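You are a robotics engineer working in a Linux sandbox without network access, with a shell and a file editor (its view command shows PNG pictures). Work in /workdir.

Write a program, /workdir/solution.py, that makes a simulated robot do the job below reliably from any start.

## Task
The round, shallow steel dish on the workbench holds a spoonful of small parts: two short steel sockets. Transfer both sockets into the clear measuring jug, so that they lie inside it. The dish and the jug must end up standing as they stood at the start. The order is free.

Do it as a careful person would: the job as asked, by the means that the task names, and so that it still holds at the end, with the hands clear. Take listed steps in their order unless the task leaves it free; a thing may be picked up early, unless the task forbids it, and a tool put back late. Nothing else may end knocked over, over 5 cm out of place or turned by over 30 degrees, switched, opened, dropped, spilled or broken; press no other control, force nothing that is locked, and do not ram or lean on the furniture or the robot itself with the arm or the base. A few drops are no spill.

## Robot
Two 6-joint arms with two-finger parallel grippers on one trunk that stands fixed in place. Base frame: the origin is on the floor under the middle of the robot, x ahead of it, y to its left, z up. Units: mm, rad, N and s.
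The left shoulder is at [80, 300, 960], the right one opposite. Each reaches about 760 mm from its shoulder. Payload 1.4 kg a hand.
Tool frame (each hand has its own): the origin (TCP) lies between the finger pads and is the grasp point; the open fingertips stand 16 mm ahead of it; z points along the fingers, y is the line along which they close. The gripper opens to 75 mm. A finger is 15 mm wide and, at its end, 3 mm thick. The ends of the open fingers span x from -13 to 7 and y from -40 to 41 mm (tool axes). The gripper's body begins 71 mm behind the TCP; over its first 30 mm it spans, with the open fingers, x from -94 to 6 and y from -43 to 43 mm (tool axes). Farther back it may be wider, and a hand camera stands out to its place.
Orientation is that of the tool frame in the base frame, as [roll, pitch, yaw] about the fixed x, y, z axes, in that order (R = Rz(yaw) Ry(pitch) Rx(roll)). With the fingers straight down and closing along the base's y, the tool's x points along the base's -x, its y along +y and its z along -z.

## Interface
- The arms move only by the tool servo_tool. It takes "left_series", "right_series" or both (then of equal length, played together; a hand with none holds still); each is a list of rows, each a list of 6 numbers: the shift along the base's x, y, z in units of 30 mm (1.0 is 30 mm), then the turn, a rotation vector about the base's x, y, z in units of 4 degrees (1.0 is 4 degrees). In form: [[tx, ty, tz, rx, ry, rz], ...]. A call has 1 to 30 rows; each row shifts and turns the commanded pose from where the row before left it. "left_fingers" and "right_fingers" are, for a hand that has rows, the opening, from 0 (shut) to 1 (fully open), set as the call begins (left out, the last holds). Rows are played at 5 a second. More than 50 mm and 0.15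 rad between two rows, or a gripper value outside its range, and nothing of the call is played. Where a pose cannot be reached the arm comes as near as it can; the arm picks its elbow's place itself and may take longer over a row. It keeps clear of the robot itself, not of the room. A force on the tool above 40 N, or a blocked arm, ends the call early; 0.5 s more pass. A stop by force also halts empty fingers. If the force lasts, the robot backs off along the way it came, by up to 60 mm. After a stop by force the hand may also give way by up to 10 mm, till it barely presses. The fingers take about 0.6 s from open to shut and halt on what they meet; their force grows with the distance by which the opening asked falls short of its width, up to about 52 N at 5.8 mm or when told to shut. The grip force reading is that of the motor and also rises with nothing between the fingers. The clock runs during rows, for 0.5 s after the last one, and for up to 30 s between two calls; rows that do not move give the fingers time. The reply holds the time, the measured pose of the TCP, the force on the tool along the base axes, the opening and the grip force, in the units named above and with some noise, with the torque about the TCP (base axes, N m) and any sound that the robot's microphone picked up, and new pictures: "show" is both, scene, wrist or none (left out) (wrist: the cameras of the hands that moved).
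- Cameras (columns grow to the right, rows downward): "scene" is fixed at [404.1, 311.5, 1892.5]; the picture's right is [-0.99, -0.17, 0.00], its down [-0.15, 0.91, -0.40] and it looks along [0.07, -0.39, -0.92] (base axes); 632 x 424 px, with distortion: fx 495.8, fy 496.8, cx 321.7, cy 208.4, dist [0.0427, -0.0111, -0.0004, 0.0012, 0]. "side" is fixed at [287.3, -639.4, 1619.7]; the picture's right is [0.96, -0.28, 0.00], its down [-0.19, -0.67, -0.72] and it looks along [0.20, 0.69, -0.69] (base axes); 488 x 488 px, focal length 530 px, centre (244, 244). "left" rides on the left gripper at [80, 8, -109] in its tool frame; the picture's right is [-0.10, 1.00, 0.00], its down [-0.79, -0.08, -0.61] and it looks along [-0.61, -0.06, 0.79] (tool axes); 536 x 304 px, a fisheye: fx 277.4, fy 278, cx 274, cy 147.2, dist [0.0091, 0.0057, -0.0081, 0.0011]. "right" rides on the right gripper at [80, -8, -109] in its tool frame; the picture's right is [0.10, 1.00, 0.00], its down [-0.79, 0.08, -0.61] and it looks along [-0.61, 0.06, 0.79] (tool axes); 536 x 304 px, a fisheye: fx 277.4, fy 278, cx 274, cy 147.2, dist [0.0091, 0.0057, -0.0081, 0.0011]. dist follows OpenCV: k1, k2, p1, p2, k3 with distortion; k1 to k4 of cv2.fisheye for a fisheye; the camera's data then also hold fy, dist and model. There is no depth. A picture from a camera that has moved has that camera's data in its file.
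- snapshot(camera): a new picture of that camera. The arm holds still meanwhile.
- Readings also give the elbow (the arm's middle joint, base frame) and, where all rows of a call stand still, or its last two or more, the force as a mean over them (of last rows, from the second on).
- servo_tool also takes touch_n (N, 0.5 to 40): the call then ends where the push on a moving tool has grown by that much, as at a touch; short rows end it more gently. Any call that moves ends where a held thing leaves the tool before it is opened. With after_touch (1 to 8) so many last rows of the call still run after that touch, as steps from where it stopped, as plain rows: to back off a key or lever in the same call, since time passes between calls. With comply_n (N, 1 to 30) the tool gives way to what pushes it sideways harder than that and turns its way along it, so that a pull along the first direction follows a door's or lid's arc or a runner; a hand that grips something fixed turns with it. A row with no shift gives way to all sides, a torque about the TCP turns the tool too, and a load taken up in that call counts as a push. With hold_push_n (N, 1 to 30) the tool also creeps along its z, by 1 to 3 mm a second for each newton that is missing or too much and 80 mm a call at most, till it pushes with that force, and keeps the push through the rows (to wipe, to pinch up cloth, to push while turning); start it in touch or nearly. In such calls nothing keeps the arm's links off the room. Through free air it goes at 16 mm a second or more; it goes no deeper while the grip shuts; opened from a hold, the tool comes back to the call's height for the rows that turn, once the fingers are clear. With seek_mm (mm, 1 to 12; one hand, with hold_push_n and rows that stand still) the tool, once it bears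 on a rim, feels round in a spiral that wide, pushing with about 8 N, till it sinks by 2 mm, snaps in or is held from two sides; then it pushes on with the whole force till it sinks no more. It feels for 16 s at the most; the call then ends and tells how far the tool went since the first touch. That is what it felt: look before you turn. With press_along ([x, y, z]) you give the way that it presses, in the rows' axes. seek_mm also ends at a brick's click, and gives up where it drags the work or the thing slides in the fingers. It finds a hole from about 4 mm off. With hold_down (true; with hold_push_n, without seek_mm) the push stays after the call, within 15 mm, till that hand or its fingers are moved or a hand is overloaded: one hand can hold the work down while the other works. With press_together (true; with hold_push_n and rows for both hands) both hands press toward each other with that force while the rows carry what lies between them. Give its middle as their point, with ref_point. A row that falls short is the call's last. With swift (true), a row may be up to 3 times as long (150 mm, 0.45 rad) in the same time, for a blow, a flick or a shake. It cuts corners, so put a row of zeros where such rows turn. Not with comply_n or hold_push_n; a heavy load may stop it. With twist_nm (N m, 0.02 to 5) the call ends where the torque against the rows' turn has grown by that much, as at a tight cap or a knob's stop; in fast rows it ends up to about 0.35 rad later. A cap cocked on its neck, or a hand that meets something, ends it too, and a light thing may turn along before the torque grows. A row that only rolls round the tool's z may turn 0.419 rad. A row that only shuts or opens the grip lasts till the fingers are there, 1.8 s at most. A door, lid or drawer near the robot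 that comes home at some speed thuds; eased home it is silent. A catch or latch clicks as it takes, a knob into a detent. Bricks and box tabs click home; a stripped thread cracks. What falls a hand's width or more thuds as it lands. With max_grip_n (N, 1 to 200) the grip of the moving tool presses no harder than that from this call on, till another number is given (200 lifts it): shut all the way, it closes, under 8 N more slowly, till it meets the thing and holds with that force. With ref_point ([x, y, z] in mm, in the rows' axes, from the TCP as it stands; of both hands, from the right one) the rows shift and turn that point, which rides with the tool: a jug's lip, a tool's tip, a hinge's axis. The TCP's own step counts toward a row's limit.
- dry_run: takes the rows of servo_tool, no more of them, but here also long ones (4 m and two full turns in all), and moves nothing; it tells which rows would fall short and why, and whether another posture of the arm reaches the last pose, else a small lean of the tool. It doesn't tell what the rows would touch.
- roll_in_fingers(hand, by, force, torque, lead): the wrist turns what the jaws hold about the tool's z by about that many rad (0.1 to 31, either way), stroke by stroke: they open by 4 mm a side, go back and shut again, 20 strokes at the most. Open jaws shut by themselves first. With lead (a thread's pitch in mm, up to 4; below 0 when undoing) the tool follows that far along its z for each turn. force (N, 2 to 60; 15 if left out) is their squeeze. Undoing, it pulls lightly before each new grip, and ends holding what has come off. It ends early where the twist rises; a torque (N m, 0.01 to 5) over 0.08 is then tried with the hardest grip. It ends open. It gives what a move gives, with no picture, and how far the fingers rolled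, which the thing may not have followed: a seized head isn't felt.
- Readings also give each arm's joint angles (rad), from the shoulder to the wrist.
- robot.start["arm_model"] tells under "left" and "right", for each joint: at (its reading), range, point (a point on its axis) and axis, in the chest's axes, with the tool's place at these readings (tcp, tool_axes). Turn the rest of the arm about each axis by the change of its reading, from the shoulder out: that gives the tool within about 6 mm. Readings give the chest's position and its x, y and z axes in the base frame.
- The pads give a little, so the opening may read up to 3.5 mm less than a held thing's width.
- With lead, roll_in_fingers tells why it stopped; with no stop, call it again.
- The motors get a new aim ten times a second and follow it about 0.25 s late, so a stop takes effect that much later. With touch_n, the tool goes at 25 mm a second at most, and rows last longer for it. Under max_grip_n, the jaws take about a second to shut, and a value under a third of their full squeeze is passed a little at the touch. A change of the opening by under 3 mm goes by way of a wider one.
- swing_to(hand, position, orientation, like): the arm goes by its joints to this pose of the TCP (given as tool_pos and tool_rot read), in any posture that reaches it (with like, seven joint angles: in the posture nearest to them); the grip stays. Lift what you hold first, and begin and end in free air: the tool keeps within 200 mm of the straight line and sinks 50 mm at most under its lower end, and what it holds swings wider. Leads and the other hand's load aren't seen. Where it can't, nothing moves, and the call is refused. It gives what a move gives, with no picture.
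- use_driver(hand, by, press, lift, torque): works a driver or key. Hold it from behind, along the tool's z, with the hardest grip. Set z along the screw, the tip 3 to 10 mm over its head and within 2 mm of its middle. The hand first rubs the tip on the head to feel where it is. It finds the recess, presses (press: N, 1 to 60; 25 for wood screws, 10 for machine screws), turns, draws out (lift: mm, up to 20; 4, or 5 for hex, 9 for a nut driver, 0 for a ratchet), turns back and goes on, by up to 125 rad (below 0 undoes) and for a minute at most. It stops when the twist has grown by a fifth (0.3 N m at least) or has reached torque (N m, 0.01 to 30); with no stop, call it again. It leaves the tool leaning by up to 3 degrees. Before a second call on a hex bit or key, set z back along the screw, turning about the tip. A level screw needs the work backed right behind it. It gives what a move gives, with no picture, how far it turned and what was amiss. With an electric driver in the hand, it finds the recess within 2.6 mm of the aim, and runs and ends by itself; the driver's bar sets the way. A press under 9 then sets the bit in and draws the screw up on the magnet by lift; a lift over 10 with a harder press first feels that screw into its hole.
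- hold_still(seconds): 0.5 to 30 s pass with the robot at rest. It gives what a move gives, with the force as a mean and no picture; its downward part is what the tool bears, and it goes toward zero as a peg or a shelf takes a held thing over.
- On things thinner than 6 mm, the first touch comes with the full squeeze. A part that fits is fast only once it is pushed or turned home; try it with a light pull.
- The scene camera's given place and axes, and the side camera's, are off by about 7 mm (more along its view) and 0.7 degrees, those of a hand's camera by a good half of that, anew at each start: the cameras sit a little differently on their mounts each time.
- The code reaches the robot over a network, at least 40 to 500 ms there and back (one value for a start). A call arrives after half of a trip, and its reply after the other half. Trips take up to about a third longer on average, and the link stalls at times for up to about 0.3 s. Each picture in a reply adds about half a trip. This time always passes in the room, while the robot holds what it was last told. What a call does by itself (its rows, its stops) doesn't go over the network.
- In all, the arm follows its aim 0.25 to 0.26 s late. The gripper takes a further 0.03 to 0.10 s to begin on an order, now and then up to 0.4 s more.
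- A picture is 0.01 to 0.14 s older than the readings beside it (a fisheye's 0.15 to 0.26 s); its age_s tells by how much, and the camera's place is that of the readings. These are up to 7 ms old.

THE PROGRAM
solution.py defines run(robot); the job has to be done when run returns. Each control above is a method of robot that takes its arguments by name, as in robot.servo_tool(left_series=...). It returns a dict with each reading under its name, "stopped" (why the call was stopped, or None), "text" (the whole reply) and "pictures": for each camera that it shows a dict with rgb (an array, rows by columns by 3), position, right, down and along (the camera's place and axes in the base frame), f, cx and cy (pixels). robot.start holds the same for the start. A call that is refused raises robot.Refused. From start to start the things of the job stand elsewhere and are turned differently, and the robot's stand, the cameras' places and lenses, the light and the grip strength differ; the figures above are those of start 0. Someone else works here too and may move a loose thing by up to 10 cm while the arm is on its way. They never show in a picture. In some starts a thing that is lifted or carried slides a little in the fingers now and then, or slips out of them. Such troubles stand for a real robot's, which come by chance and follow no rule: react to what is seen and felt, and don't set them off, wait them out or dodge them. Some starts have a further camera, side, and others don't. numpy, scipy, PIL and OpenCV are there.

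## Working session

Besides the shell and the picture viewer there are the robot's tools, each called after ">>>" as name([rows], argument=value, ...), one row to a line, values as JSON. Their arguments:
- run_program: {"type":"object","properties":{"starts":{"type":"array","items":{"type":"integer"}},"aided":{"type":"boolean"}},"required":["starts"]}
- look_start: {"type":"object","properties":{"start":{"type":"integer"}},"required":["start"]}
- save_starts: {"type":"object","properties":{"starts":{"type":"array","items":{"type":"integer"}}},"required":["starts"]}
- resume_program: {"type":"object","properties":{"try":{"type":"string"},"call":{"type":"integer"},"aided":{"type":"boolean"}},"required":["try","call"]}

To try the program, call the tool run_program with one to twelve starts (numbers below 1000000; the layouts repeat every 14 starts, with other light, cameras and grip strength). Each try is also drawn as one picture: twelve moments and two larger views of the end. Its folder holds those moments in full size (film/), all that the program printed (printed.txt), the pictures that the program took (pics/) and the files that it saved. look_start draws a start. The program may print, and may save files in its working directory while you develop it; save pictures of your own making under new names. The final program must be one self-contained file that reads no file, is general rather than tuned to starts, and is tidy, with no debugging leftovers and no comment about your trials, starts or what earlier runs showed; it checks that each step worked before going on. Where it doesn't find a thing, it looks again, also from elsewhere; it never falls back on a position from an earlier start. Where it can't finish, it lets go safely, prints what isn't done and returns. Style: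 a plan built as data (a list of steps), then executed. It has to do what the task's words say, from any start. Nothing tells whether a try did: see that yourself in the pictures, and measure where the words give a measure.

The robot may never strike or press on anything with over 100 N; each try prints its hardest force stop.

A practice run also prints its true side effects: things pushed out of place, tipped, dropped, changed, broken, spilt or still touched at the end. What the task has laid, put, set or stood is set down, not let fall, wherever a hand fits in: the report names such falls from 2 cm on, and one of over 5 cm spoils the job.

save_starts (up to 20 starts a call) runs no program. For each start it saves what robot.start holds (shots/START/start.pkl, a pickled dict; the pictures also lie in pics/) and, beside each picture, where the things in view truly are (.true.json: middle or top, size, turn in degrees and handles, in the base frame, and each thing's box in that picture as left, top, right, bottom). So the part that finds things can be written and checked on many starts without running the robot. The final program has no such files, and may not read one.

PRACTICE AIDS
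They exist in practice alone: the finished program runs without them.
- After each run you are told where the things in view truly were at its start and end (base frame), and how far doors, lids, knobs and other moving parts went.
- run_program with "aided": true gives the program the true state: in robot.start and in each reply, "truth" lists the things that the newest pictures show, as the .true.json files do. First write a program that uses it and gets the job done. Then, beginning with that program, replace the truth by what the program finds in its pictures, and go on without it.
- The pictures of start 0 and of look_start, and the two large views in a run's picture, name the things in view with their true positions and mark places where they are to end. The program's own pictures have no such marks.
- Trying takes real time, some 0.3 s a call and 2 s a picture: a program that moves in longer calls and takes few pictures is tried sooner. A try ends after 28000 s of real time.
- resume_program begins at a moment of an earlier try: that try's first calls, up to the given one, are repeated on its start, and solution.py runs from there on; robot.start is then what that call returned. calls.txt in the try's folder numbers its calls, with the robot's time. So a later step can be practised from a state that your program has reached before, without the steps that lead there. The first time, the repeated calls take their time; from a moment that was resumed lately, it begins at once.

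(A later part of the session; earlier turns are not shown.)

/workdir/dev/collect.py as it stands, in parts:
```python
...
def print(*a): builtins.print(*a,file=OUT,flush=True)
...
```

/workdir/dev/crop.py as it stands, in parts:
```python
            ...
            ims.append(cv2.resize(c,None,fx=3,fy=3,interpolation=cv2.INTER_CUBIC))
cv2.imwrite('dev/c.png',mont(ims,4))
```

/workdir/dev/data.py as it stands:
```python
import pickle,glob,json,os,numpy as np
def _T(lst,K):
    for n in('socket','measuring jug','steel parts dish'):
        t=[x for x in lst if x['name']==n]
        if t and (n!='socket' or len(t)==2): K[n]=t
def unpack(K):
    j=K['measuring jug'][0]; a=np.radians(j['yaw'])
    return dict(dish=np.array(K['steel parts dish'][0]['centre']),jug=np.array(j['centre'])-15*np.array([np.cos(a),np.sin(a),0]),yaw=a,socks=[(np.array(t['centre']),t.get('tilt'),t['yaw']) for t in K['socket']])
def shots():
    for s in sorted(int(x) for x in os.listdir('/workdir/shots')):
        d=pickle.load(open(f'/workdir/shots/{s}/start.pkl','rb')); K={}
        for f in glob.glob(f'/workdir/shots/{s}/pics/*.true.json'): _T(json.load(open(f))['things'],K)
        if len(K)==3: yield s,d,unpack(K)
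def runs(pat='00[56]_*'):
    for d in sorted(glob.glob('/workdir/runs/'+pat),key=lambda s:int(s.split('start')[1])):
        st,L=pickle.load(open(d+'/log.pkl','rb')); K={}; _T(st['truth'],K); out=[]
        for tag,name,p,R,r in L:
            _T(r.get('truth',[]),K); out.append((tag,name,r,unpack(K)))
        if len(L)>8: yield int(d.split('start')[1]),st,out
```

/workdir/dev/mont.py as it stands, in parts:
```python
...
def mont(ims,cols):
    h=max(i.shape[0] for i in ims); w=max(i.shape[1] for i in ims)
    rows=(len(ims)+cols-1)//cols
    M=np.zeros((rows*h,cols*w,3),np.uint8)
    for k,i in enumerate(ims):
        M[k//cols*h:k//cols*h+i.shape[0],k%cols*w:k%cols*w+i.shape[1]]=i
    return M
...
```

```bash
cd /workdir; cat src/d_find.py; cat dev/build.sh dev/harness.py dev/hook_dish.py dev/hook_bench.py
```

```text
# ---------------------------------------------------------------- the scene camera

def ring_scores(view, image, points, radius, gap, response):
    """For each point of a 1 mm grid: how well a circle about it shows in the image."""
    pad = int(radius + gap) + 2
    middle, half = (points[0, 0] + points[-1, -1]) / 2, (points[-1, -1] - points[0, 0])[:2] / 2
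    pixels = view.project(grid(middle, half + pad, 1.0, middle[2])).astype(np.float32)
    plan = cv2.remap(image, pixels, None, cv2.INTER_CUBIC, borderMode=cv2.BORDER_REPLICATE)
    centre, total = (np.array(plan.shape[::-1]) - 1) / 2, 0.0
    for angle in np.linspace(0, 2 * np.pi, 48, endpoint=False):
        inner, on, outer = (
            cv2.getRectSubPix(plan, points.shape[1::-1], tuple(centre + r * level(angle)[:2]))
            for r in (radius - gap, radius, radius + gap))
        total = total + response(inner, on, outer)
    return total / 48


def find_dish(view):
    """The dish's middle, by the step from steel to wood at its rim; None if it is not seen."""
    def best(points, weights):
        scores = ring_scores(view, view.channel(weights, 0.3), points, DISH_RIM_R, 3.5,
                             lambda inner, on, outer: np.tanh((outer - inner) / 0.11))
        return peaks(scores, points, 2, 40)

    (middle, score), (_, rival) = best(grid(BENCH_MIDDLE, BENCH_HALF, 1.0, DISH_RIM_Z), (1.0, 0.0, -0.6))
    DEBUG['dish']=(score,rival)
    if score < 0.4 or score < rival + 0.08:
        return None
    return best(grid(middle, 22, 1.0, DISH_RIM_Z), WOODY)[0][0]


def find_jug(view):
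    """The jug's axis, by the thin dark ring in its base; None if it is not seen."""
    points = grid(BENCH_MIDDLE, BENCH_HALF, 1.0, JUG_RING_Z)
    scores = ring_scores(view, view.channel(GREY, 0.3), points, JUG_RING_R, 2.5,
                         lambda inner, on, outer: np.tanh((np.minimum(inner, outer) - on) / 0.04))
    middle, score = peaks(scores, points, 1, 0)[0]
    DEBUG['jug']=score
    return middle if score > 0.45 else None


def change_scores(before, after, points, shift=0.0):
    """Where two pictures of one camera differ by a socket's size; shift is how far the ground itself moved."""
    change = 0.0
    for weights, soft in ((GREY, 0.2), (WOODY, 0.15)):
        old, new = before.channel(weights), after.sample(after.channel(weights), points)
        steps = np.array([new - before.sample(old, points - shift + play)
                          for play in grid((0, 0), 1.5, 1.5, 0.0).reshape(-1, 3)])
        steps -= np.nanmedian(steps[len(steps) // 2])
        change = np.maximum(change, np.tanh(np.nan_to_num(np.abs(steps).min(0)) / soft))
    return cv2.GaussianBlur(change.astype(np.float32), (0, 0), 7 / apart(points[0, 0], points[0, 1]))


# ---------------------------------------------------------------- sockets in the dish

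def detail_scores(view, dish, points):
    """Fine detail on the dish's smooth floor, seen from above: a socket, however it lies."""
    image, points = view.channel(GREY, 0.5), points + 12 * UP
    floor = at_height(dish, DISH_FLOOR_Z)
    outward = (points - floor - (view.eye - floor) * 12 / (view.eye - floor)[2]) * [1, 1, 0]
    radius = np.linalg.norm(outward, axis=-1) + 1e-6
    outward /= radius[..., None]
    across, around = (
        np.abs(view.sample(image, points + way) + view.sample(image, points - way) - 2 * view.sample(image, points))
        for way in (3.5 * outward, 3.5 * np.cross(UP, outward)))
    inside = radius < DISH_FLOOR_R - 7  # farther out, the floor's own edge shows across
    detail = np.where(inside, (across + around) / 2, 0.7 * around * (radius < DISH_FLOOR_R - 2))
    detail = np.tanh(np.nan_to_num(detail) / 0.15)
    detail = np.maximum(detail - np.median(detail[inside]), 0)
    return cv2.GaussianBlur(detail.astype(np.float32), (0, 0), 8 / apart(points[0, 0], points[0, 1]))


def socket_looks():
    """Two ways that a standing socket looks, as groups (weight, pairs of a brighter and a darker point).

    A point is (away from the camera, sideways, up) from the middle of the socket's foot.
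    """
    r = 9.3

    def flanks(heights):
        return [((0, side * (r + 2), z), (0, side * (r - 2), z)) for side in (-1, 1) for z in heights]

    def front(bright, dark):
        return [((-r, y, bright), (-r, y, dark)) for y in (-4, 0, 4)]

    face = [[((r + 3 * out) * np.cos(angle), (r + 2 * out) * np.sin(angle), 14) for out in (-1, 1)]
            for angle in np.arange(12) * np.pi / 6]
    lip = [((-7.5, y, 26), (-2, y, 28)) for y in (-5, -2.5, 2.5, 5)]
    low, high, foot = flanks((-1, 2, 5, 8)), flanks((12, 17, 22, 27)), front(-9, -1)
    bright_faced = [(1, low), (1, foot), (4, face)]
    hollow = [(2, low), (1, foot), (1, front(5, -0.5)), (1, high), (1, lip)]
    return bright_faced, hollow


def standing_scores(view, dish, points):
    """How well a standing socket shows at each point from the side, and what share of it is in view."""
    image = view.channel(GREY, 0.6)
    mouth = view.project(circle_edge(at_height(dish, DISH_RIM_Z), DISH_RIM_R - 3)[:, 0])
    image[cv2.fillPoly(np.zeros(image.shape, np.uint8), [np.round(mouth).astype(np.int32)], 1) == 0] = np.nan
    away = (points - view.eye) * [1, 1, 0]
    away /= np.linalg.norm(away, axis=-1, keepdims=True)
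    axes = np.stack([away, np.cross(UP, away), np.broadcast_to(UP, away.shape)], -2)
    scores, shares = [], []
    for look in socket_looks():
        pairs = np.vstack([group for _, group in look])
        weights = np.concatenate([[weight / len(group)] * len(group) for weight, group in look])
        bright, dark = (view.sample(image, points[..., None, :] + pairs[:, end] @ axes) for end in (0, 1))
        scores.append(np.average(np.nan_to_num(np.tanh((bright - dark) / 0.08)), -1, weights))
        shares.append(np.average(np.isfinite(bright - dark), -1, weights))
    return np.max(scores, 0), np.min(shares, 0)


Socket = namedtuple("Socket", "foot standing")


def find_sockets(side_view, top_view, dish, count):
    """Up to count sockets in the dish, by what a view from the side and one from above show together."""
    points = grid(dish, DISH_FLOOR_R + 8, 1.5, DISH_FLOOR_Z)
    standing, _ = standing_scores(side_view, dish, points)
    detail = detail_scores(top_view, dish, points)
    free, sockets = apart(points, dish) < DISH_FLOOR_R - 8, []
    DEBUG['socks']=[]
    for _ in range(count):
        foot, score = peaks(np.where(free, standing + 4 * detail ** 2, 0), points, 1, 0)[0]
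        here = apart(points, foot) < 1
        DEBUG['socks'].append((foot,score,standing[here].max(),detail[here].max()))
        if score < 0.72:
            break
        sockets.append(Socket(foot, standing[here].max() > 0.7 and detail[here].max() < 0.55))
        away = (foot - side_view.eye) * [1, 1, 0] / apart(foot, side_view.eye)
        in_line = np.abs((points - foot) @ np.cross(UP, away)) < 10
        standing[in_line] *= 0.6  # the socket's top and its mirror image lie there
        free &= apart(points, foot) > 2 * SOCKET_R - 3
    return sockets


def is_gone(view, dish, socket):
    """Whether a socket that was seen standing is plainly no longer there."""
    scores, shares = standing_scores(view, dish, grid(socket.foot, 4.5, 1.5, DISH_FLOOR_Z))
    DEBUG['gone']=DEBUG.get('gone',[])+[(round(float(scores.max()),2),round(float(shares.mean()),2))]
    return socket.standing and shares.mean() > 0.7 and scores.max() < 0.45 * shares.mean()


# ---------------------------------------------------------------- a socket on the bench

STRAY_Z = BENCH_Z + 11  # the middle of a socket that lies there


def lone_spot(scores, points, allowed):
    """The best (point, score) among spots of a socket's size with nothing like them close around."""
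    offsets = grid((0, 0), 36, apart(points[0, 0], points[0, 1]), 0.0)
    ring = np.uint8(np.abs(apart(offsets, (0, 0)) - 33) < 3)
    around = cv2.filter2D(scores ** 2, -1, ring / ring.sum(), borderType=cv2.BORDER_REPLICATE)
    return peaks(np.where(allowed, scores - np.sqrt(np.abs(around)), 0), points, 1, 0)[0]


def find_stray(before, after, dishes, jugs):
    """A socket that has come to lie on the bench between two views of one camera; None if none is seen."""
    points = grid(BENCH_MIDDLE, BENCH_HALF, 2.0, STRAY_Z)
    taken = [apart(points, dish) < DISH_RIM_R + 10 for dish in dishes]
    taken += [apart(points, jug) < JUG_RIM_R for jug in jugs]
    free = ~np.any(taken, 0)
    middle, score = lone_spot(change_scores(before, after, points) * free, points, free)
    DEBUG['stray']=(middle,score)
    return Socket(at_height(middle, BENCH_Z), False) if score > 0.35 else None


def spot_stray(view, near):
    """Where a close view shows steel on the wood about a place; None if it does not."""
    points = grid(near, 70, 1.5, STRAY_Z)
    wood = view.sample(view.channel(WOODY), points)
    steel = np.tanh(np.nan_to_num(np.maximum(np.nanmedian(wood) - wood, 0)) / 0.15)
    steel = cv2.GaussianBlur(steel.astype(np.float32), (0, 0), 7 / 1.5)
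    middle, score = lone_spot(steel, points, apart(points, near) < 35)
    DEBUG['spot']=DEBUG.get('spot',[])+[(middle-near,score)]
    return middle if score > 0.3 else None


#!/bin/sh
# build.sh [extra hook file]: dev build with logging
cd /workdir; cat src/[a-f]_*.py dev/harness.py $1 > solution.py; python -m py_compile solution.py && python -m pyflakes solution.py 2>/dev/null; echo built


# ---- dev harness
import pickle as _pk, time as _t
DEBUG={}
_OUT=open('trace.txt','w'); _LOG=[]; _K={}; _STEP=['']
np.set_printoptions(precision=1,suppress=True,linewidth=200)
def _p(*a): print(*a,file=_OUT,flush=True)
def _r(v): return {k:_r(x) for k,x in v.items()} if isinstance(v,dict) else round(float(v),2) if np.isscalar(v) else [_r(x) for x in v]
def _truth(r):
    for n in('socket','measuring jug','steel parts dish'):
        t=[t for t in r.get('truth',[]) if t['name']==n]
        if t and (n!='socket' or len(t)==2): _K[n]=t
_play=Hand.play
def _logged(self,poses,opening=None,still=2,**o):
    err=None
    try: _play(self,poses,opening,still,**o)
    except Trouble as e: err=e
    ok=err is None; r=self.reply; _truth(r)
    _LOG.append((_STEP[0],self.name,self.drift.copy(),self.twist.copy(),r))
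    _p('  ',_STEP[0],self.name[0],r['clock'],'at',self.place,'trail',self.read_pose()[0]-self.aim[0],'lean',round(float(np.degrees(np.arccos(-self.aim[1][2,2])))),'q4',self.read('joint angles')[3],'F',self.read('ft_force'),'gap',self.read('finger_gap'),'' if ok else 'STOP '+str(r['stopped'])[:110],r.get('heard') or '',[(t['centre'],t.get('tilt')) for t in _K.get('socket',[])] or '')
    if err: raise err
Hand.play=_logged
def _wrap(f):
    def g(job):
        _STEP[0]=f.__name__; DEBUG.clear()
        try: HOOK(job,f.__name__); f(job)
        except Exception as e: _p('TROUBLE',f.__name__,e); raise
        finally:
            if DEBUG: _p(f.__name__,_r(DEBUG),'drift',job.hand.drift if job.hand else '')
            if f.__name__ in('survey','confirm'): _p('   dish',job.dish,'jug',job.jug,'in',job.in_jug); job.view is None or _LOG.append((f.__name__,'scene',job.dish,job.jug,job.view.rgb.astype(np.uint8)))
            if f.__name__=='plan_grasp' and job.grasp: _p('   grasp',job.grasp.place,job.grasp.opening,round(float(job.grasp.room),1),'swing',round(float(np.arctan2(job.grasp.tool[1,2],job.grasp.tool[0,2])-job.hand.arm.heading(job.grasp.place)),2))
    g.__name__=f.__name__; return g
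def HOOK(job,name): pass
PLAN=[s._replace(steps=[_wrap(f) for f in s.steps]) for s in PLAN]
RECOVER=[_wrap(f) for f in RECOVER]; GIVE_UP=[_wrap(f) for f in GIVE_UP]
_run=run
def run(robot):
    _truth(robot.start)
    try: _run(robot)
    finally: _pk.dump((robot.start,_LOG),open('log.pkl','wb'))

_N=[0]; _rng=np.random.default_rng(int(_t.time()))
def HOOK(job,name):
    h=job.hand
    if name=='lift' and _N[0]<5 and h.holds() and _rng.random()<0.85:
        _N[0]+=1
        h.rise(_rng.choice([945,965,990,1040]),pace=12); h.grip(32); h.grip(0); _p('STAGED drop at',h.place)
        raise Trouble('staged drop')

_N=[0]; _rng=np.random.default_rng(int(_t.time()))
def HOOK(job,name):
    h=job.hand
    if name=='carry' and _N[0]<3 and h.holds() and job.in_jug==1:
        _N[0]+=1
        a=_rng.uniform(0.38,0.55); p=at_height((1-a)*job.dish+a*job.jug,CARRY_Z)
        h.reach(p,0.7,pace=18); h.grip(32); h.grip(0); _p('STAGED drop at',h.place)
        raise Trouble('staged drop')
```

```bash
cd /workdir; ls runs | tail -20; for d in runs/016_*; do echo == $d; grep -E "spot|stray|TROUBLE|STAGED|   grasp|^   grip" $d/trace.txt | cut -c1-230 | head -42; done | head -170
```

```text
014_start36
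014_start37
014_start38
014_start39
014_start40
014_start41
014_start42
014_start44
015_start41
015_start45
015_start46
015_start47
015_start48
015_start52
016_start56
016_start57
016_start58
016_start60
016_start63
016_start64
== runs/016_start56
   grasp [548.3 248.  915.8] 49.0 10.5 swing 0.0
TROUBLE close_in a socket is no longer where it was seen
   grasp [519.  232.8 912.8] 44.0 6.2 swing -0.0
   grip l 34.7 at [523.1 232.6 917.8] trail [-0.2 -1.4  5.9] lean 28 q4 1.503 F [0.3, -1.5, 2.2] gap 44.1   [([550.0, 195.0, 908.0], 0), ([525.0, 228.0, 908.0], 0)]
   grip l 36.1 at [522.1 232.9 914. ] trail [ 1.3 -1.2  5. ] lean 28 q4 1.518 F [0.7, -0.4, 1.9] gap 44.1   [([550.0, 195.0, 908.0], 0), ([525.0, 228.0, 908.0], 0)]
   grip l 38.1 at [522.4 233.8 913.9] trail [ 1.6 -0.3  4.9] lean 28 q4 1.518 F [-0.6, -0.6, 0.5] gap 20.1   [([550.0, 195.0, 908.0], 0), ([526.0, 232.0, 908.0], 1)]
   grasp [547.5 199.9 915.8] 50.0 8.5 swing -0.01
   grip l 75.9 at [552.  198.  920.9] trail [0.6 0.4 7.2] lean 28 q4 1.285 F [0.6, 0.5, 2.6] gap 49.8   [([550.0, 195.0, 908.0], 0), ([546.0, -128.0, 894.0], 80)]
   grip l 77.3 at [548.6 198.6 914.1] trail [-0.1 -0.2  3.4] lean 28 q4 1.309 F [4.1, -1.3, 2.8] gap 49.8   [([550.0, 195.0, 908.0], 0), ([546.0, -128.0, 894.0], 80)]
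   grip l 79.5 at [549.1 198.8 913.9] trail [0.4 0.  3.2] lean 28 q4 1.314 F [0.5, 0.9, 1.1] gap 21.8   [([549.0, 196.0, 908.0], 1), ([546.0, -128.0, 894.0], 80)]
STAGED drop at [ 563.3   23.3 1082.6]
TROUBLE carry staged drop
TROUBLE look_for_sockets no socket is seen, in the dish or on the bench
look_for_sockets {'score': 0.61, 'share': 0.75, 'shift': [3.03, 1.51, 1.58], 'socks': [[[596.5, 203.5, 894.0], 0.5, 0.49, 0.04]], 'stray': [[524.0, -106.0, 891.0], 0.04]} drift [0.4 2.4 4.8]
TROUBLE look_for_sockets no socket is seen, in the dish or on the bench
look_for_sockets {'score': 0.62, 'share': 0.73, 'shift': [0.48, 1.39, 1.48], 'socks': [[[598.0, 206.5, 894.0], 0.5, 0.49, 0.03]], 'stray': [[526.0, -104.0, 891.0], 0.04]} drift [0.2 2.4 4.7]
TROUBLE look_for_sockets no socket is seen, in the dish or on the bench
look_for_sockets {'score': 0.61, 'share': 0.73, 'shift': [0.16, 1.47, 1.4], 'socks': [[[598.0, 205.0, 894.0], 0.51, 0.5, 0.04]], 'stray': [[524.0, -106.0, 891.0], 0.04]} drift [0.2 2.7 4.7]
TROUBLE look_for_sockets no socket is seen, in the dish or on the bench
look_for_sockets {'score': 0.6, 'share': 0.78, 'shift': [0.78, 1.7, 1.22], 'socks': [[[598.0, 208.0, 894.0], 0.49, 0.48, 0.03]], 'stray': [[526.0, -104.0, 891.0], 0.04]} drift [0.7 2.5 4.4]
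TROUBLE look_for_sockets no socket is seen, in the dish or on the bench
look_for_sockets {'score': 0.62, 'share': 0.76, 'shift': [1.01, 1.18, 1.81], 'socks': [[[598.0, 206.5, 894.0], 0.51, 0.5, 0.03]], 'stray': [[524.0, -106.0, 891.0], 0.04]} drift [0.4 2.8 5.2]
TROUBLE look_for_sockets no socket is seen, in the dish or on the bench
look_for_sockets {'score': 0.62, 'share': 0.76, 'shift': [1.21, 2.45, 1.91], 'socks': [[[598.0, 206.0, 894.0], 0.51, 0.51, 0.03]], 'stray': [[524.0, -106.0, 891.0], 0.04]} drift [0.6 3.9 4.8]
TROUBLE look_for_sockets no socket is seen, in the dish or on the bench
look_for_sockets {'score': 0.61, 'share': 0.74, 'shift': [0.46, 0.89, 1.61], 'socks': [[[598.0, 206.5, 894.0], 0.51, 0.51, 0.04]], 'stray': [[524.0, -106.0, 891.0], 0.04]} drift [0.2 3.2 5.1]
TROUBLE look_for_sockets no socket is seen, in the dish or on the bench
look_for_sockets {'score': 0.62, 'share': 0.75, 'shift': [0.96, 1.63, 1.51], 'socks': [[[596.5, 203.5, 894.0], 0.55, 0.54, 0.03]], 'stray': [[524.0, -106.0, 891.0], 0.04]} drift [0.6 3.1 5. ]
TROUBLE look_for_sockets no socket is seen, in the dish or on the bench
look_for_sockets {'score': 0.61, 'share': 0.79, 'shift': [0.98, 1.98, 2.41], 'socks': [[[598.0, 204.5, 894.0], 0.47, 0.46, 0.03]], 'stray': [[526.0, -104.0, 891.0], 0.04]} drift [0.4 4.1 5.2]
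TROUBLE look_for_sockets no socket is seen, in the dish or on the bench
look_for_sockets {'score': 0.62, 'share': 0.77, 'shift': [0.27, 2.56, 2.02], 'socks': [[[598.0, 207.5, 894.0], 0.5, 0.49, 0.03]], 'stray': [[524.0, -106.0, 891.0], 0.04]} drift [0.8 3.9 4.8]
TROUBLE look_for_sockets no socket is seen, in the dish or on the bench
look_for_sockets {'score': 0.63, 'share': 0.75, 'shift': [0.93, 1.54, 1.32], 'socks': [[[598.0, 205.0, 894.0], 0.52, 0.51, 0.04]], 'stray': [[526.0, -104.0, 891.0], 0.04]} drift [0.9 3.3 4.8]
TROUBLE look_for_sockets no socket is seen, in the dish or on the bench
look_for_sockets {'score': 0.6, 'share': 0.77, 'shift': [1.08, 1.37, 1.22], 'socks': [[[598.0, 204.5, 894.0], 0.53, 0.52, 0.04]], 'stray': [[524.0, -106.0, 891.0], 0.04]} drift [1.  4.2 4.6]
== runs/016_start57
   grasp [608.9 198.9 915.8] 44.0 8.5 swing 0.0
   grip l 24.1 at [610.5 197.8 918.3] trail [-1.6 -0.7  5.4] lean 28 q4 0.764 F [-3.2, 0.4, -0.4] gap 44.0   [([610.0, 189.0, 908.0], 0), ([610.0, 239.0, 908.0], 0)]
   grip l 25.5 at [611.6 198.  916.3] trail [ 0.5 -1.2  4.9] lean 28 q4 0.777 F [0.8, 0.3, 2.2] gap 44.0   [([610.0, 189.0, 908.0], 0), ([610.0, 239.0, 908.0], 0)]
   grip l 27.5 at [611.2 198.7 916.4] trail [ 0.1 -0.5  5. ] lean 28 q4 0.771 F [-5.9, 0.4, -0.3] gap 21.8   [([610.0, 186.0, 908.0], 2), ([610.0, 239.0, 908.0], 0)]
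   grasp [611.1 248.4 915.8] 51.0 10.0 swing 0.0
   grip l 67.5 at [611.9 248.9 920.2] trail [-1.9 -2.4  5.9] lean 28 q4 0.834 F [-3.4, 0.3, 0.6] gap 50.8   [([622.0, -81.0, 895.0], 76), ([610.0, 239.0, 908.0], 0)]
   grip l 68.9 at [613.5 249.  918.2] trail [ 0.2 -2.   6.5] lean 28 q4 0.848 F [-2.1, -0.8, 0.5] gap 50.8   [([622.0, -81.0, 895.0], 76), ([610.0, 239.0, 908.0], 0)]
   grip l 71.1 at [614.7 249.1 917.7] trail [ 1.4 -1.9  6. ] lean 28 q4 0.853 F [1.5, -0.9, 1.2] gap 19.8   [([622.0, -81.0, 895.0], 76), ([610.0, 237.0, 908.0], 1)]
STAGED drop at [ 628.1  102.7 1080. ]
TROUBLE carry staged drop
look_for_sockets {'score': 0.61, 'share': 0.74, 'shift': [1.35, 1.41, 1.89], 'socks': [[[658.5, 207.0, 894.0], 0.45, 0.45, 0.02]], 'stray': [[658.0, 64.0, 891.0], 0.78]} drift [3.4 9.1 6.4]
plan_grasp {'spot': [[[-1.0, 8.0, 11.0], 0.62]]} drift [4.4 1.1 6.4]
   grasp [649.5  67.3 897.1] 56.0 15.0 swing 0.0
close_in {'spot': [[[-10.0, 5.0, 11.0], 0.48], [[-4.0, 2.0, 11.0], 0.48]]} drift [18.4 -5.9  6.4]
   grip l 122.9 at [651.8  65.9 901. ] trail [-1.7 -0.6  8.9] lean 46 q4 1.086 F [-0.4, -0.9, 1.5] gap 55.7   [([622.0, -81.0, 895.0], 76), ([655.0, 55.0, 890.0], 90)]
   grip l 124.4 at [650.7  66.8 896.5] trail [-1.4 -0.6  6.7] lean 46 q4 1.101 F [0.6, -0.7, 2.3] gap 55.7   [([622.0, -81.0, 895.0], 76), ([655.0, 55.0, 890.0], 90)]
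   grip l 126.6 at [650.9  66.9 894.9] trail [-1.2 -0.5  5.1] lean 46 q4 1.11 F [1.6, -0.6, 0.9] gap 0.1   [([622.0, -81.0, 895.0], 76), ([666.0, 54.0, 890.0], 90)]
TROUBLE grip no socket is between the fingers
look_for_sockets {'score': 0.61, 'share': 0.78, 'shift': [19.84, 1.35, 2.2], 'socks': [[[660.0, 210.0, 894.0], 0.44, 0.44, 0.02]], 'stray': [[670.0, 64.0, 891.0], 0.79]} drift [2.9 7.2 5.8]
plan_grasp {'spot': [[[-2.5, 8.0, 11.0], 0.64]]} drift [ 5.4 -0.8  5.8]
   grasp [659.4  62.6 894.2] 56.0 15.0 swing 0.51
close_in {'spot': [[[0.5, -4.0, 11.0], 0.6], [[11.0, 3.5, 11.0], 0.64]]} drift [-6.1 -0.3  5.8]
   grip l 171.1 at [660.3  62.5 896.2] trail [-1.9 -0.4  8.1] lean 52 q4 0.728 F [-3.1, 0.3, 1.3] gap 55.5   [([625.0, -82.0, 895.0], 76), ([666.0, 54.0, 890.0], 90)]
   grip l 173.2 at [660.4  62.6 895.9] trail [-1.8 -0.3  7.8] lean 52 q4 0.726 F [-4.0, 1.5, 0.2] gap 32.9   [([625.0, -82.0, 895.0], 76), ([667.0, 57.0, 890.0], 87)]
TROUBLE grip no socket is between the fingers
look_for_sockets {'score': 0.56, 'share': 0.75, 'shift': [10.88, 2.04, 2.7], 'socks': [[[661.0, 211.5, 894.0], 0.44, 0.44, 0.02]], 'stray': [[670.0, 66.0, 891.0], 0.8]} drift [2.8 6.3 6.3]
plan_grasp {'spot': [[[-2.5, 8.0, 11.0], 0.62]]} drift [ 5.3 -1.7  6.3]
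   grasp [662.1  71.6 892.8] 56.0 15.0 swing -0.25
close_in {'spot': [[[-7.0, 6.5, 11.0], 0.5], [[-5.5, 2.0, 11.0], 0.5]]} drift [ 17.8 -10.2   6.3]
   grip l 216.5 at [666.9  71.1 897.3] trail [0.5 0.3 8.7] lean 48 q4 1.023 F [-1.9, 1.6, 1.6] gap 55.6   [([625.0, -82.0, 895.0], 76), ([667.0, 56.0, 890.0], 90)]
   grip l 218.2 at [666.6  71.2 895.8] trail [3.1 0.2 9.9] lean 48 q4 1.052 F [4.0, -0.8, 2.6] gap 55.6   [([625.0, -82.0, 895.0], 76), ([667.0, 56.0, 890.0], 90)]
   grip l 220.4 at [662.3  63.8 894.2] trail [-1.2 -7.2  8.3] lean 48 q4 1.061 F [-4.8, 0.3, 0.9] gap 0.1   [([625.0, -82.0, 895.0], 76), ([690.0, 37.0, 890.0], 90)]
TROUBLE grip no socket is between the fingers
look_for_sockets {'score': 0.56, 'share': 0.77, 'shift': [21.75, 2.45, 3.83], 'socks': [[[660.0, 211.0, 894.0], 0.48, 0.48, 0.02]], 'stray': [[694.0, 46.0, 891.0], 0.79]} drift [0.7 5.4 6.2]
TROUBLE plan_grasp the socket is out of the hands' reach
look_for_sockets {'score': 0.54, 'share': 0.72, 'shift': [3.18, 1.67, 3.71], 'socks': [[[658.5, 210.0, 894.0], 0.45, 0.44, 0.02]], 'stray': [[694.0, 46.0, 891.0], 0.79]} drift [1.1 4.6 5.9]
TROUBLE plan_grasp the socket is out of the hands' reach
look_for_sockets {'score': 0.55, 'share': 0.73, 'shift': [1.87, 2.26, 3.6], 'socks': [[[658.5, 208.5, 894.0], 0.45, 0.44, 0.02]], 'stray': [[694.0, 46.0, 891.0], 0.79]} drift [1.  5.  6.1]
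TROUBLE plan_grasp the socket is out of the hands' reach
look_for_sockets {'score': 0.56, 'share': 0.75, 'shift': [2.64, 1.38, 3.64], 'socks': [[[660.0, 211.5, 894.0], 0.46, 0.46, 0.02]], 'stray': [[694.0, 46.0, 891.0], 0.79]} drift [1.1 5.2 6.1]
TROUBLE plan_grasp the socket is out of the hands' reach
look_for_sockets {'score': 0.58, 'share': 0.74, 'shift': [2.83, 1.89, 3.04], 'socks': [[[658.5, 207.0, 894.0], 0.48, 0.47, 0.02]], 'stray': [[694.0, 46.0, 891.0], 0.79]} drift [1.4 5.8 6.3]
== runs/016_start58
   grasp [600.7  69.3 915.3] 47.0 9.6 swing 0.0
   grip l 23.3 at [600.9  70.5 917.9] trail [-1.1 -0.4  7.8] lean 36 q4 0.819 F [3.5, -1.8, 1.3] gap 47.0   [([610.0, 39.0, 908.0], 0), ([610.0, 89.0, 908.0], 0)]
   grip l 25.1 at [601.9  70.4 913.5] trail [-0.1 -0.5  3.4] lean 36 q4 0.836 F [0.3, 0.2, 0.9] gap 22.5   [([610.0, 39.0, 908.0], 0), ([610.0, 88.0, 908.0], 0)]
   grasp [596.7  25.1 914.9] 51.0 9.2 swing -0.0
   grip l 65.3 at [594.3  25.5 918.6] trail [-1.7 -0.   8.2] lean 40 q4 0.867 F [-3.3, 1.6, 0.6] gap 50.9   [([610.0, 39.0, 908.0], 0), ([533.0, -240.0, 898.0], 180)]
   grip l 66.5 at [595.1  25.4 915.4] trail [-2.4  0.1  7.3] lean 40 q4 0.867 F [-1.9, -0.1, 1.0] gap 50.9   [([610.0, 39.0, 908.0], 0), ([533.0, -240.0, 898.0], 180)]
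   grip l 68.4 at [597.8  24.3 913.9] trail [ 0.3 -1.   5.8] lean 40 q4 0.874 F [-4.7, 3.0, -1.3] gap 25.0   [([613.0, 37.0, 908.0], 1), ([533.0, -240.0, 898.0], 180)]
STAGED drop at [ 585.4  -80.9 1082. ]
TROUBLE carry staged drop
look_for_sockets {'score': 0.74, 'share': 0.94, 'shift': [4.57, 1.25, 2.95], 'socks': [[[647.0, 23.5, 894.0], 0.44, 0.44, 0.02]], 'stray': [[678.0, -26.0, 891.0], 0.48]} drift [ -4.8 -14.2  -5.7]
TROUBLE plan_grasp the socket is out of the hands' reach
look_for_sockets {'score': 0.75, 'share': 0.94, 'shift': [3.04, 1.46, 3.03], 'socks': [[[647.0, 23.5, 894.0], 0.45, 0.45, 0.02]], 'stray': [[678.0, -26.0, 891.0], 0.48]} drift [ -5.1 -14.4  -5.8]
TROUBLE plan_grasp the socket is out of the hands' reach
look_for_sockets {'score': 0.75, 'share': 0.94, 'shift': [4.35, 0.91, 2.82], 'socks': [[[648.0, 24.5, 894.0], 0.46, 0.46, 0.02]], 'stray': [[678.0, -26.0, 891.0], 0.48]} drift [ -4.  -13.4  -5.3]
TROUBLE plan_grasp the socket is out of the hands' reach
look_for_sockets {'score': 0.73, 'share': 0.91, 'shift': [2.32, 1.12, 3.14], 'socks': [[[647.0, 25.0, 894.0], 0.42, 0.42, 0.02]], 'stray': [[678.0, -26.0, 891.0], 0.48]} drift [ -5.1 -14.7  -5.4]
TROUBLE plan_grasp the socket is out of the hands' reach
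look_for_sockets {'score': 0.74, 'share': 0.93, 'shift': [3.04, 1.01, 3.01], 'socks': [[[647.0, 23.5, 894.0], 0.48, 0.48, 0.02]], 'stray': [[678.0, -26.0, 891.0], 0.48]} drift [ -5.  -15.1  -5.6]
TROUBLE plan_grasp the socket is out of the hands' reach
look_for_sockets {'score': 0.75, 'share': 0.93, 'shift': [3.0, 0.69, 2.95], 'socks': [[[647.0, 23.5, 894.0], 0.48, 0.48, 0.02]], 'stray': [[678.0, -26.0, 891.0], 0.48]} drift [ -5.3 -14.8  -5.5]
TROUBLE plan_grasp the socket is out of the hands' reach
look_for_sockets {'score': 0.78, 'share': 0.94, 'shift': [3.28, 1.28, 2.72], 'socks': [[[647.0, 22.0, 894.0], 0.45, 0.45, 0.02]], 'stray': [[678.0, -26.0, 891.0], 0.48]} drift [ -5.3 -15.   -5.9]
TROUBLE plan_grasp the socket is out of the hands' reach
look_for_sockets {'score': 0.73, 'share': 0.9, 'shift': [3.16, 0.37, 2.58], 'socks': [[[651.5, 31.0, 894.0], 0.46, 0.46, 0.02]], 'stray': [[678.0, -26.0, 891.0], 0.48]} drift [ -5.3 -14.7  -5.7]
TROUBLE plan_grasp the socket is out of the hands' reach
look_for_sockets {'score': 0.75, 'share': 0.93, 'shift': [2.6, 0.53, 2.85], 'socks': [[[647.0, 23.5, 894.0], 0.48, 0.47, 0.02]], 'stray': [[678.0, -26.0, 891.0], 0.48]} drift [ -5.6 -15.   -5.6]
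TROUBLE plan_grasp the socket is out of the hands' reach
look_for_sockets {'score': 0.73, 'share': 0.93, 'shift': [2.69, 0.55, 2.82], 'socks': [[[651.5, 31.0, 894.0], 0.44, 0.44, 0.02]], 'stray': [[678.0, -26.0, 891.0], 0.48]} drift [ -5.4 -15.1  -5.6]
TROUBLE plan_grasp the socket is out of the hands' reach
look_for_sockets {'score': 0.75, 'share': 0.91, 'shift': [2.71, 0.71, 2.98], 'socks': [[[650.0, 28.0, 894.0], 0.44, 0.44, 0.02]], 'stray': [[678.0, -26.0, 891.0], 0.48]} drift [ -5.9 -15.2  -6. ]
TROUBLE plan_grasp the socket is out of the hands' reach
look_for_sockets {'score': 0.75, 'share': 0.92, 'shift': [3.09, 1.35, 2.72], 'socks': [[[645.5, 22.0, 894.0], 0.47, 0.47, 0.02]], 'stray': [[678.0, -26.0, 891.0], 0.48]} drift [ -6.  -15.2  -5.8]
TROUBLE plan_grasp the socket is out of the hands' reach
look_for_sockets {'score': 0.76, 'share': 0.95, 'shift': [3.08, 0.72, 2.78], 'socks': [[[647.0, 23.5, 894.0], 0.46, 0.45, 0.02]], 'stray': [[678.0, -26.0, 891.0], 0.48]} drift [ -5.6 -15.3  -5.8]
TROUBLE plan_grasp the socket is out of the hands' reach
== runs/016_start60
   grasp [575.  154.8 915.8] 48.0 10.0 swing 0.0
TROUBLE close_in a socket is no longer where it was seen
   grasp [576.3 105.5 915.6] 49.0 9.0 swing -0.0
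   grip l 37.1 at [575.6 104.3 918.9] trail [1.1 1.5 9.5] lean 32 q4 0.84 F [-0.5, 0.8, 1.0] gap 49.0   [([589.0, 95.0, 908.0], 0), ([619.0, 140.0, 908.0], 0)]
   grip l 38.3 at [575.5 104.4 912.6] trail [0.5 0.9 5.2] lean 32 q4 0.859 F [2.1, -0.3, 1.7] gap 49.0   [([589.0, 95.0, 908.0], 0), ([619.0, 140.0, 908.0], 0)]
   grip l 40.0 at [575.8 104.2 912.3] trail [0.8 0.7 4.9] lean 32 q4 0.867 F [-2.9, 0.9, 0.3] gap 25.3   [([590.0, 96.0, 908.0], 0), ([619.0, 140.0, 908.0], 0)]
   grasp [604.8 147.6 912.4] 50.0 8.7 swing 0.01
   grip l 77.1 at [604.1 148.  915.7] trail [-0.9 -0.9  8.5] lean 34 q4 0.789 F [-4.4, 1.3, 0.8] gap 49.9   [([630.0, -147.0, 895.0], 90), ([619.0, 140.0, 908.0], 0)]
   grip l 78.3 at [605.4 147.4 913.7] trail [-0.1 -1.2  8.5] lean 34 q4 0.789 F [-0.4, 0.0, 1.1] gap 49.9   [([630.0, -147.0, 895.0], 90), ([619.0, 140.0, 908.0], 0)]
   grip l 80.1 at [605.5 148.  912.5] trail [-0.  -0.6  7.3] lean 34 q4 0.792 F [-7.0, 2.2, -0.2] gap 20.3   [([630.0, -147.0, 895.0], 90), ([619.0, 139.0, 908.0], 2)]
STAGED drop at [ 605.6   -3.  1080.3]
TROUBLE carry staged drop
look_for_sockets {'score': 0.57, 'share': 0.68, 'shift': [5.81, 4.67, 7.65], 'socks': [[[594.5, 75.5, 894.0], 0.29, 0.27, 0.07]], 'stray': [[546.0, -38.0, 891.0], 0.82]} drift [-11.8  10.   -7.6]
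plan_grasp {'spot': [[[-4.0, -16.0, 11.0], 0.79]]} drift [-7.8 26.  -7.6]
   grasp [540.4 -34.1 898.1] 56.0 15.0 swing 0.0
close_in {'spot': [[[-1.0, -2.5, 11.0], 0.79], [[2.0, -2.5, 11.0], 0.76]]} drift [-8.8 31.  -7.6]
   grip l 126.7 at [537.5 -33.8 904.4] trail [-1.1  3.1 12.8] lean 38 q4 0.733 F [-8.1, 6.8, 1.4] gap 55.7   [([630.0, -147.0, 895.0], 90), ([552.0, -44.0, 890.0], 90)]
   grip l 128.0 at [538.  -33.7 904.1] trail [-2.3  3.5 16.3] lean 38 q4 0.73 F [-4.6, 3.9, 3.1] gap 55.7   [([630.0, -147.0, 895.0], 90), ([552.0, -44.0, 890.0], 90)]
   grip l 129.8 at [541.  -38.9 904.8] trail [ 0.7 -1.7 17. ] lean 38 q4 0.71 F [-6.4, 5.7, 1.6] gap 27.4   [([630.0, -147.0, 895.0], 90), ([550.0, -53.0, 890.0], 88)]
TROUBLE lift a move ended early: stopped in row 9 (left hand): the held thing left the tool; the commanded pose is now the measured one
look_for_sockets {'score': 0.58, 'share': 0.71, 'shift': [16.16, 4.21, 6.28], 'socks': [[[637.5, 125.0, 894.0], 0.3, 0.29, 0.05]], 'stray': [[560.0, 48.0, 891.0], 0.77]} drift [-8.9 13.1 -8. ]
TROUBLE plan_grasp the hand camera does not see the socket on the bench
plan_grasp {'spot': [[[33.5, 5.0, 11.0], 0.24]]} drift [-8.9 13.1 -8. ]
   grasp [555.6  50.2 898.6] 56.0 0.0 swing 0.0
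look_for_sockets {'score': 0.58, 'share': 0.73, 'shift': [3.51, 3.35, 6.64], 'socks': [[[603.0, 110.0, 894.0], 0.28, 0.28, 0.0]], 'stray': [[560.0, 48.0, 891.0], 0.76]} drift [-9.2 12.8 -7.6]
TROUBLE plan_grasp the hand camera does not see the socket on the bench
plan_grasp {'spot': [[[6.5, 12.5, 11.0], 0.24]]} drift [-9.2 12.8 -7.6]
   grasp [555.6  50.2 898.6] 56.0 0.0 swing 0.0
look_for_sockets {'score': 0.58, 'share': 0.72, 'shift': [3.59, 3.66, 6.32], 'socks': [[[588.0, 75.5, 894.0], 0.28, 0.26, 0.08]], 'stray': [[560.0, 48.0, 891.0], 0.77]} drift [-8.6 12.9 -7.6]
TROUBLE plan_grasp the hand camera does not see the socket on the bench
plan_grasp {'spot': [[[33.5, 3.5, 11.0], 0.26]]} drift [-8.6 12.9 -7.6]
   grasp [555.6  50.2 898.6] 56.0 0.0 swing 0.0
look_for_sockets {'score': 0.57, 'share': 0.72, 'shift': [1.67, 5.06, 6.31], 'socks': [[[627.5, 110.0, 894.0], 0.31, 0.3, 0.03]], 'stray': [[560.0, 48.0, 891.0], 0.77]} drift [-9.4 13.2 -7.3]
TROUBLE plan_grasp the hand camera does not see the socket on the bench
plan_grasp {'spot': [[[5.0, 11.0, 11.0], 0.25]]} drift [-9.4 13.2 -7.3]
   grasp [555.6  50.2 898.6] 56.0 0.0 swing 0.0
look_for_sockets {'score': 0.58, 'share': 0.72, 'shift': [2.47, 4.73, 6.2], 'socks': [[[628.5, 107.0, 894.0], 0.28, 0.28, 0.04]], 'stray': [[560.0, 48.0, 891.0], 0.77]} drift [-7.9 13.2 -7.1]
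TROUBLE plan_grasp the hand camera does not see the socket on the bench
plan_grasp {'spot': [[[33.5, 5.0, 11.0], 0.26]]} drift [-7.9 13.2 -7.1]
   grasp [556.1  49.9 898.7] 56.0 0.0 swing 0.0
look_for_sockets {'score': 0.56, 'share': 0.72, 'shift': [1.83, 4.73, 6.37], 'socks': [[[626.0, 108.5, 894.0], 0.34, 0.34, 0.04]], 'stray': [[560.0, 48.0, 891.0], 0.76]} drift [-9.1 13.3 -7.7]
TROUBLE plan_grasp the hand camera does not see the socket on the bench
== runs/016_start63
   grasp [607.2 249.9 915.8] 48.0 10.0 swing 0.0
   grip l 21.8 at [609.8 250.3 920.3] trail [-0.9  0.2  7.4] lean 28 q4 0.819 F [-2.1, -0.9, 1.2] gap 47.9   [([610.0, 204.0, 908.0], 0), ([610.0, 254.0, 908.0], 0)]
   grip l 23.2 at [609.2 250.3 913.4] trail [0.  0.4 3.2] lean 28 q4 0.845 F [4.5, -0.8, 1.6] gap 47.9   [([610.0, 204.0, 908.0], 0), ([610.0, 254.0, 908.0], 0)]
   grip l 25.1 at [608.9 251.1 913.1] trail [-0.3  1.2  2.9] lean 28 q4 0.84 F [-6.6, 0.0, 0.7] gap 20.0   [([610.0, 204.0, 908.0], 0), ([608.0, 256.0, 908.0], 1)]
   grasp [607.4 201.8 915.8] 50.0 8.5 swing -0.01
   grip l 62.2 at [607.6 202.9 918.7] trail [0.9 0.7 8.9] lean 28 q4 0.803 F [-0.1, 0.0, 2.0] gap 49.8   [([610.0, 204.0, 908.0], 0), ([555.0, -103.0, 894.0], 90)]
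   grip l 63.4 at [607.1 202.3 915.3] trail [0.5 0.7 7.3] lean 28 q4 0.813 F [1.0, 0.2, 1.0] gap 49.8   [([610.0, 204.0, 908.0], 0), ([555.0, -103.0, 894.0], 90)]
   grip l 65.4 at [607.5 202.7 913.2] trail [0.9 1.1 5.2] lean 28 q4 0.822 F [-6.0, 0.9, -0.1] gap 22.2   [([610.0, 206.0, 908.0], 1), ([555.0, -103.0, 894.0], 90)]
STAGED drop at [ 603.6   83.7 1083. ]
TROUBLE carry staged drop
```

```bash
cd /workdir; cat dev/lib.py dev/gr.py dev/mont.py; cat start0/pics/000_side.json; ls shots | head -3; ls shots/0/pics
```

```text
import sys,pickle,glob,time,os; sys.path.insert(0,'/workdir/dev')
from data import runs,shots; from mont import mont
DEBUG={}
for f in sorted(glob.glob('/workdir/src/[a-d]_*.py')): exec(compile(open(f).read(),f,'exec'))
np.set_printoptions(precision=1,suppress=True,linewidth=170)
class FakeRobot:
    def __init__(s,st): s.start=st
"""one line per grasp attempt"""
import sys,re,glob
for d in sorted(glob.glob('/workdir/runs/'+sys.argv[1])):
    print(d); line=''; 
    for l in open(d+'/trace.txt'):
        if l.startswith('   look_for') : tr=l[l.index('[(['):].strip() if '[([' in l else ''
        if l.startswith('look_for'):
            if line: print(line)
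            m=re.search(r"'socks': (.*?\]\])[,}]",l); s=re.search(r"'stray': (.*?\])[,}] ",l)
            line=(tr.replace('.0','')+' S '+(m.group(1).replace(', 894.0','') if m else '')+(' stray'+l[l.index("'stray'")+8:l.index('}')] if "'stray'" in l else '')).replace(', ',',')
        if l.startswith('   grasp'): line+=' G'+re.sub(r'\s+',' ',l[8:].strip())
        if "'spot'" in l: line+=' spot'+l[l.index("'spot'")+7:l.index('}')].replace(', ',',')
        if l.startswith('close_in') and "'gone'" in l: line+=' gone'+l[l.index("'gone'")+7:l.index('}')].replace(', ',',')
        if l.startswith('   grip'): g=re.search(r'at (\[.*?\]).*lean (\d+).*gap ([\d.]+)',l); last=f' at{g.group(1)} L{g.group(2)} gap {g.group(3)}'
        if l.startswith('   grip') : line=line.split(' at[')[0]+last
        if l.startswith('TROUBLE'): line+=' !'+l[8:34].strip()
    print(line)
import pickle,cv2,numpy as np,sys
def mont(ims,cols):
    h=max(i.shape[0] for i in ims); w=max(i.shape[1] for i in ims)
    rows=(len(ims)+cols-1)//cols
    M=np.zeros((rows*h,cols*w,3),np.uint8)
    for k,i in enumerate(ims):
        M[k//cols*h:k//cols*h+i.shape[0],k%cols*w:k%cols*w+i.shape[1]]=i
    return M
if __name__=='__main__':
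  for a,rng in enumerate([range(0,6),range(6,12),range(12,18)]):
    ims=[]
    for s in rng:
        d=pickle.load(open(f'shots/{s}/start.pkl','rb'))
        i=d['pictures']['scene']['rgb'][...,::-1].copy()
        cv2.putText(i,str(s),(5,20),0,0.7,(0,255,255),2)
        ims.append(i)
    cv2.imwrite(f'dev/m{a}.png',mont(ims,2))
{"position": [287.3, -639.4, 1619.7], "right": [0.9604, -0.2787, 0.0], "down": [-0.1931, -0.6655, -0.7209], "along": [0.2009, 0.6924, -0.693], "f": 529.8, "cx": 244.0, "cy": 244.0, "age_s": 0.023}0
1
10
000_left.json
000_left.png
000_left.true.json
000_right.json
000_right.png
000_right.true.json
000_scene.json
000_scene.png
000_scene.true.json
000_side.json
000_side.png
000_side.true.json
```

```bash
cd /workdir; cat dev/data.py; cat > dev/b1.py <<'E'
import sys; sys.path.insert(0,'/workdir/dev')
from lib import *
ims=[]
for d in sorted(glob.glob('/workdir/runs/016_*')):
    st,log=pickle.load(open(d+'/log.pkl','rb'))
    n=0
    for i,e in enumerate(log):
        if e[1]=='scene': continue
        step,name,drift,twist,r=e
        if step=='plan_grasp' and name in r.get('pictures',{}):
            n+=1
            if n>3: break
            for j in (i,i+1,i+2):
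                if log[j][1]!='scene' and name in log[j][4].get('pictures',{}) and log[j][0] in('plan_grasp','close_in'):
                    im=log[j][4]['pictures'][name]['rgb'][...,::-1].copy()[20:250,120:420]
                    cv2.putText(im,d[-2:]+f' {j}',(5,20),0,0.6,(0,255,255),2); ims.append(im)
                else: ims.append(np.zeros((230,300,3),np.uint8))
cv2.imwrite('dev/c.png',mont(ims,6)); print(len(ims))
E
python dev/b1.py
```

```text
import pickle,glob,json,os,numpy as np
def _T(lst,K):
    for n in('socket','measuring jug','steel parts dish'):
        t=[x for x in lst if x['name']==n]
        if t and (n!='socket' or len(t)==2): K[n]=t
def unpack(K):
    j=K['measuring jug'][0]; a=np.radians(j['yaw'])
    return dict(dish=np.array(K['steel parts dish'][0]['centre']),jug=np.array(j['centre'])-15*np.array([np.cos(a),np.sin(a),0]),yaw=a,socks=[(np.array(t['centre']),t.get('tilt'),t['yaw']) for t in K['socket']])
def shots():
    for s in sorted(int(x) for x in os.listdir('/workdir/shots')):
        d=pickle.load(open(f'/workdir/shots/{s}/start.pkl','rb')); K={}
        for f in glob.glob(f'/workdir/shots/{s}/pics/*.true.json'): _T(json.load(open(f))['things'],K)
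        if len(K)==3: yield s,d,unpack(K)
def runs(pat='00[56]_*'):
    for d in sorted(glob.glob('/workdir/runs/'+pat),key=lambda s:int(s.split('start')[1])):
        st,L=pickle.load(open(d+'/log.pkl','rb')); K={}; _T(st['truth'],K); out=[]
        for tag,name,p,R,r in L:
            _T(r.get('truth',[]),K); out.append((tag,name,r,unpack(K)))
        if len(L)>8: yield int(d.split('start')[1]),st,out
36
```

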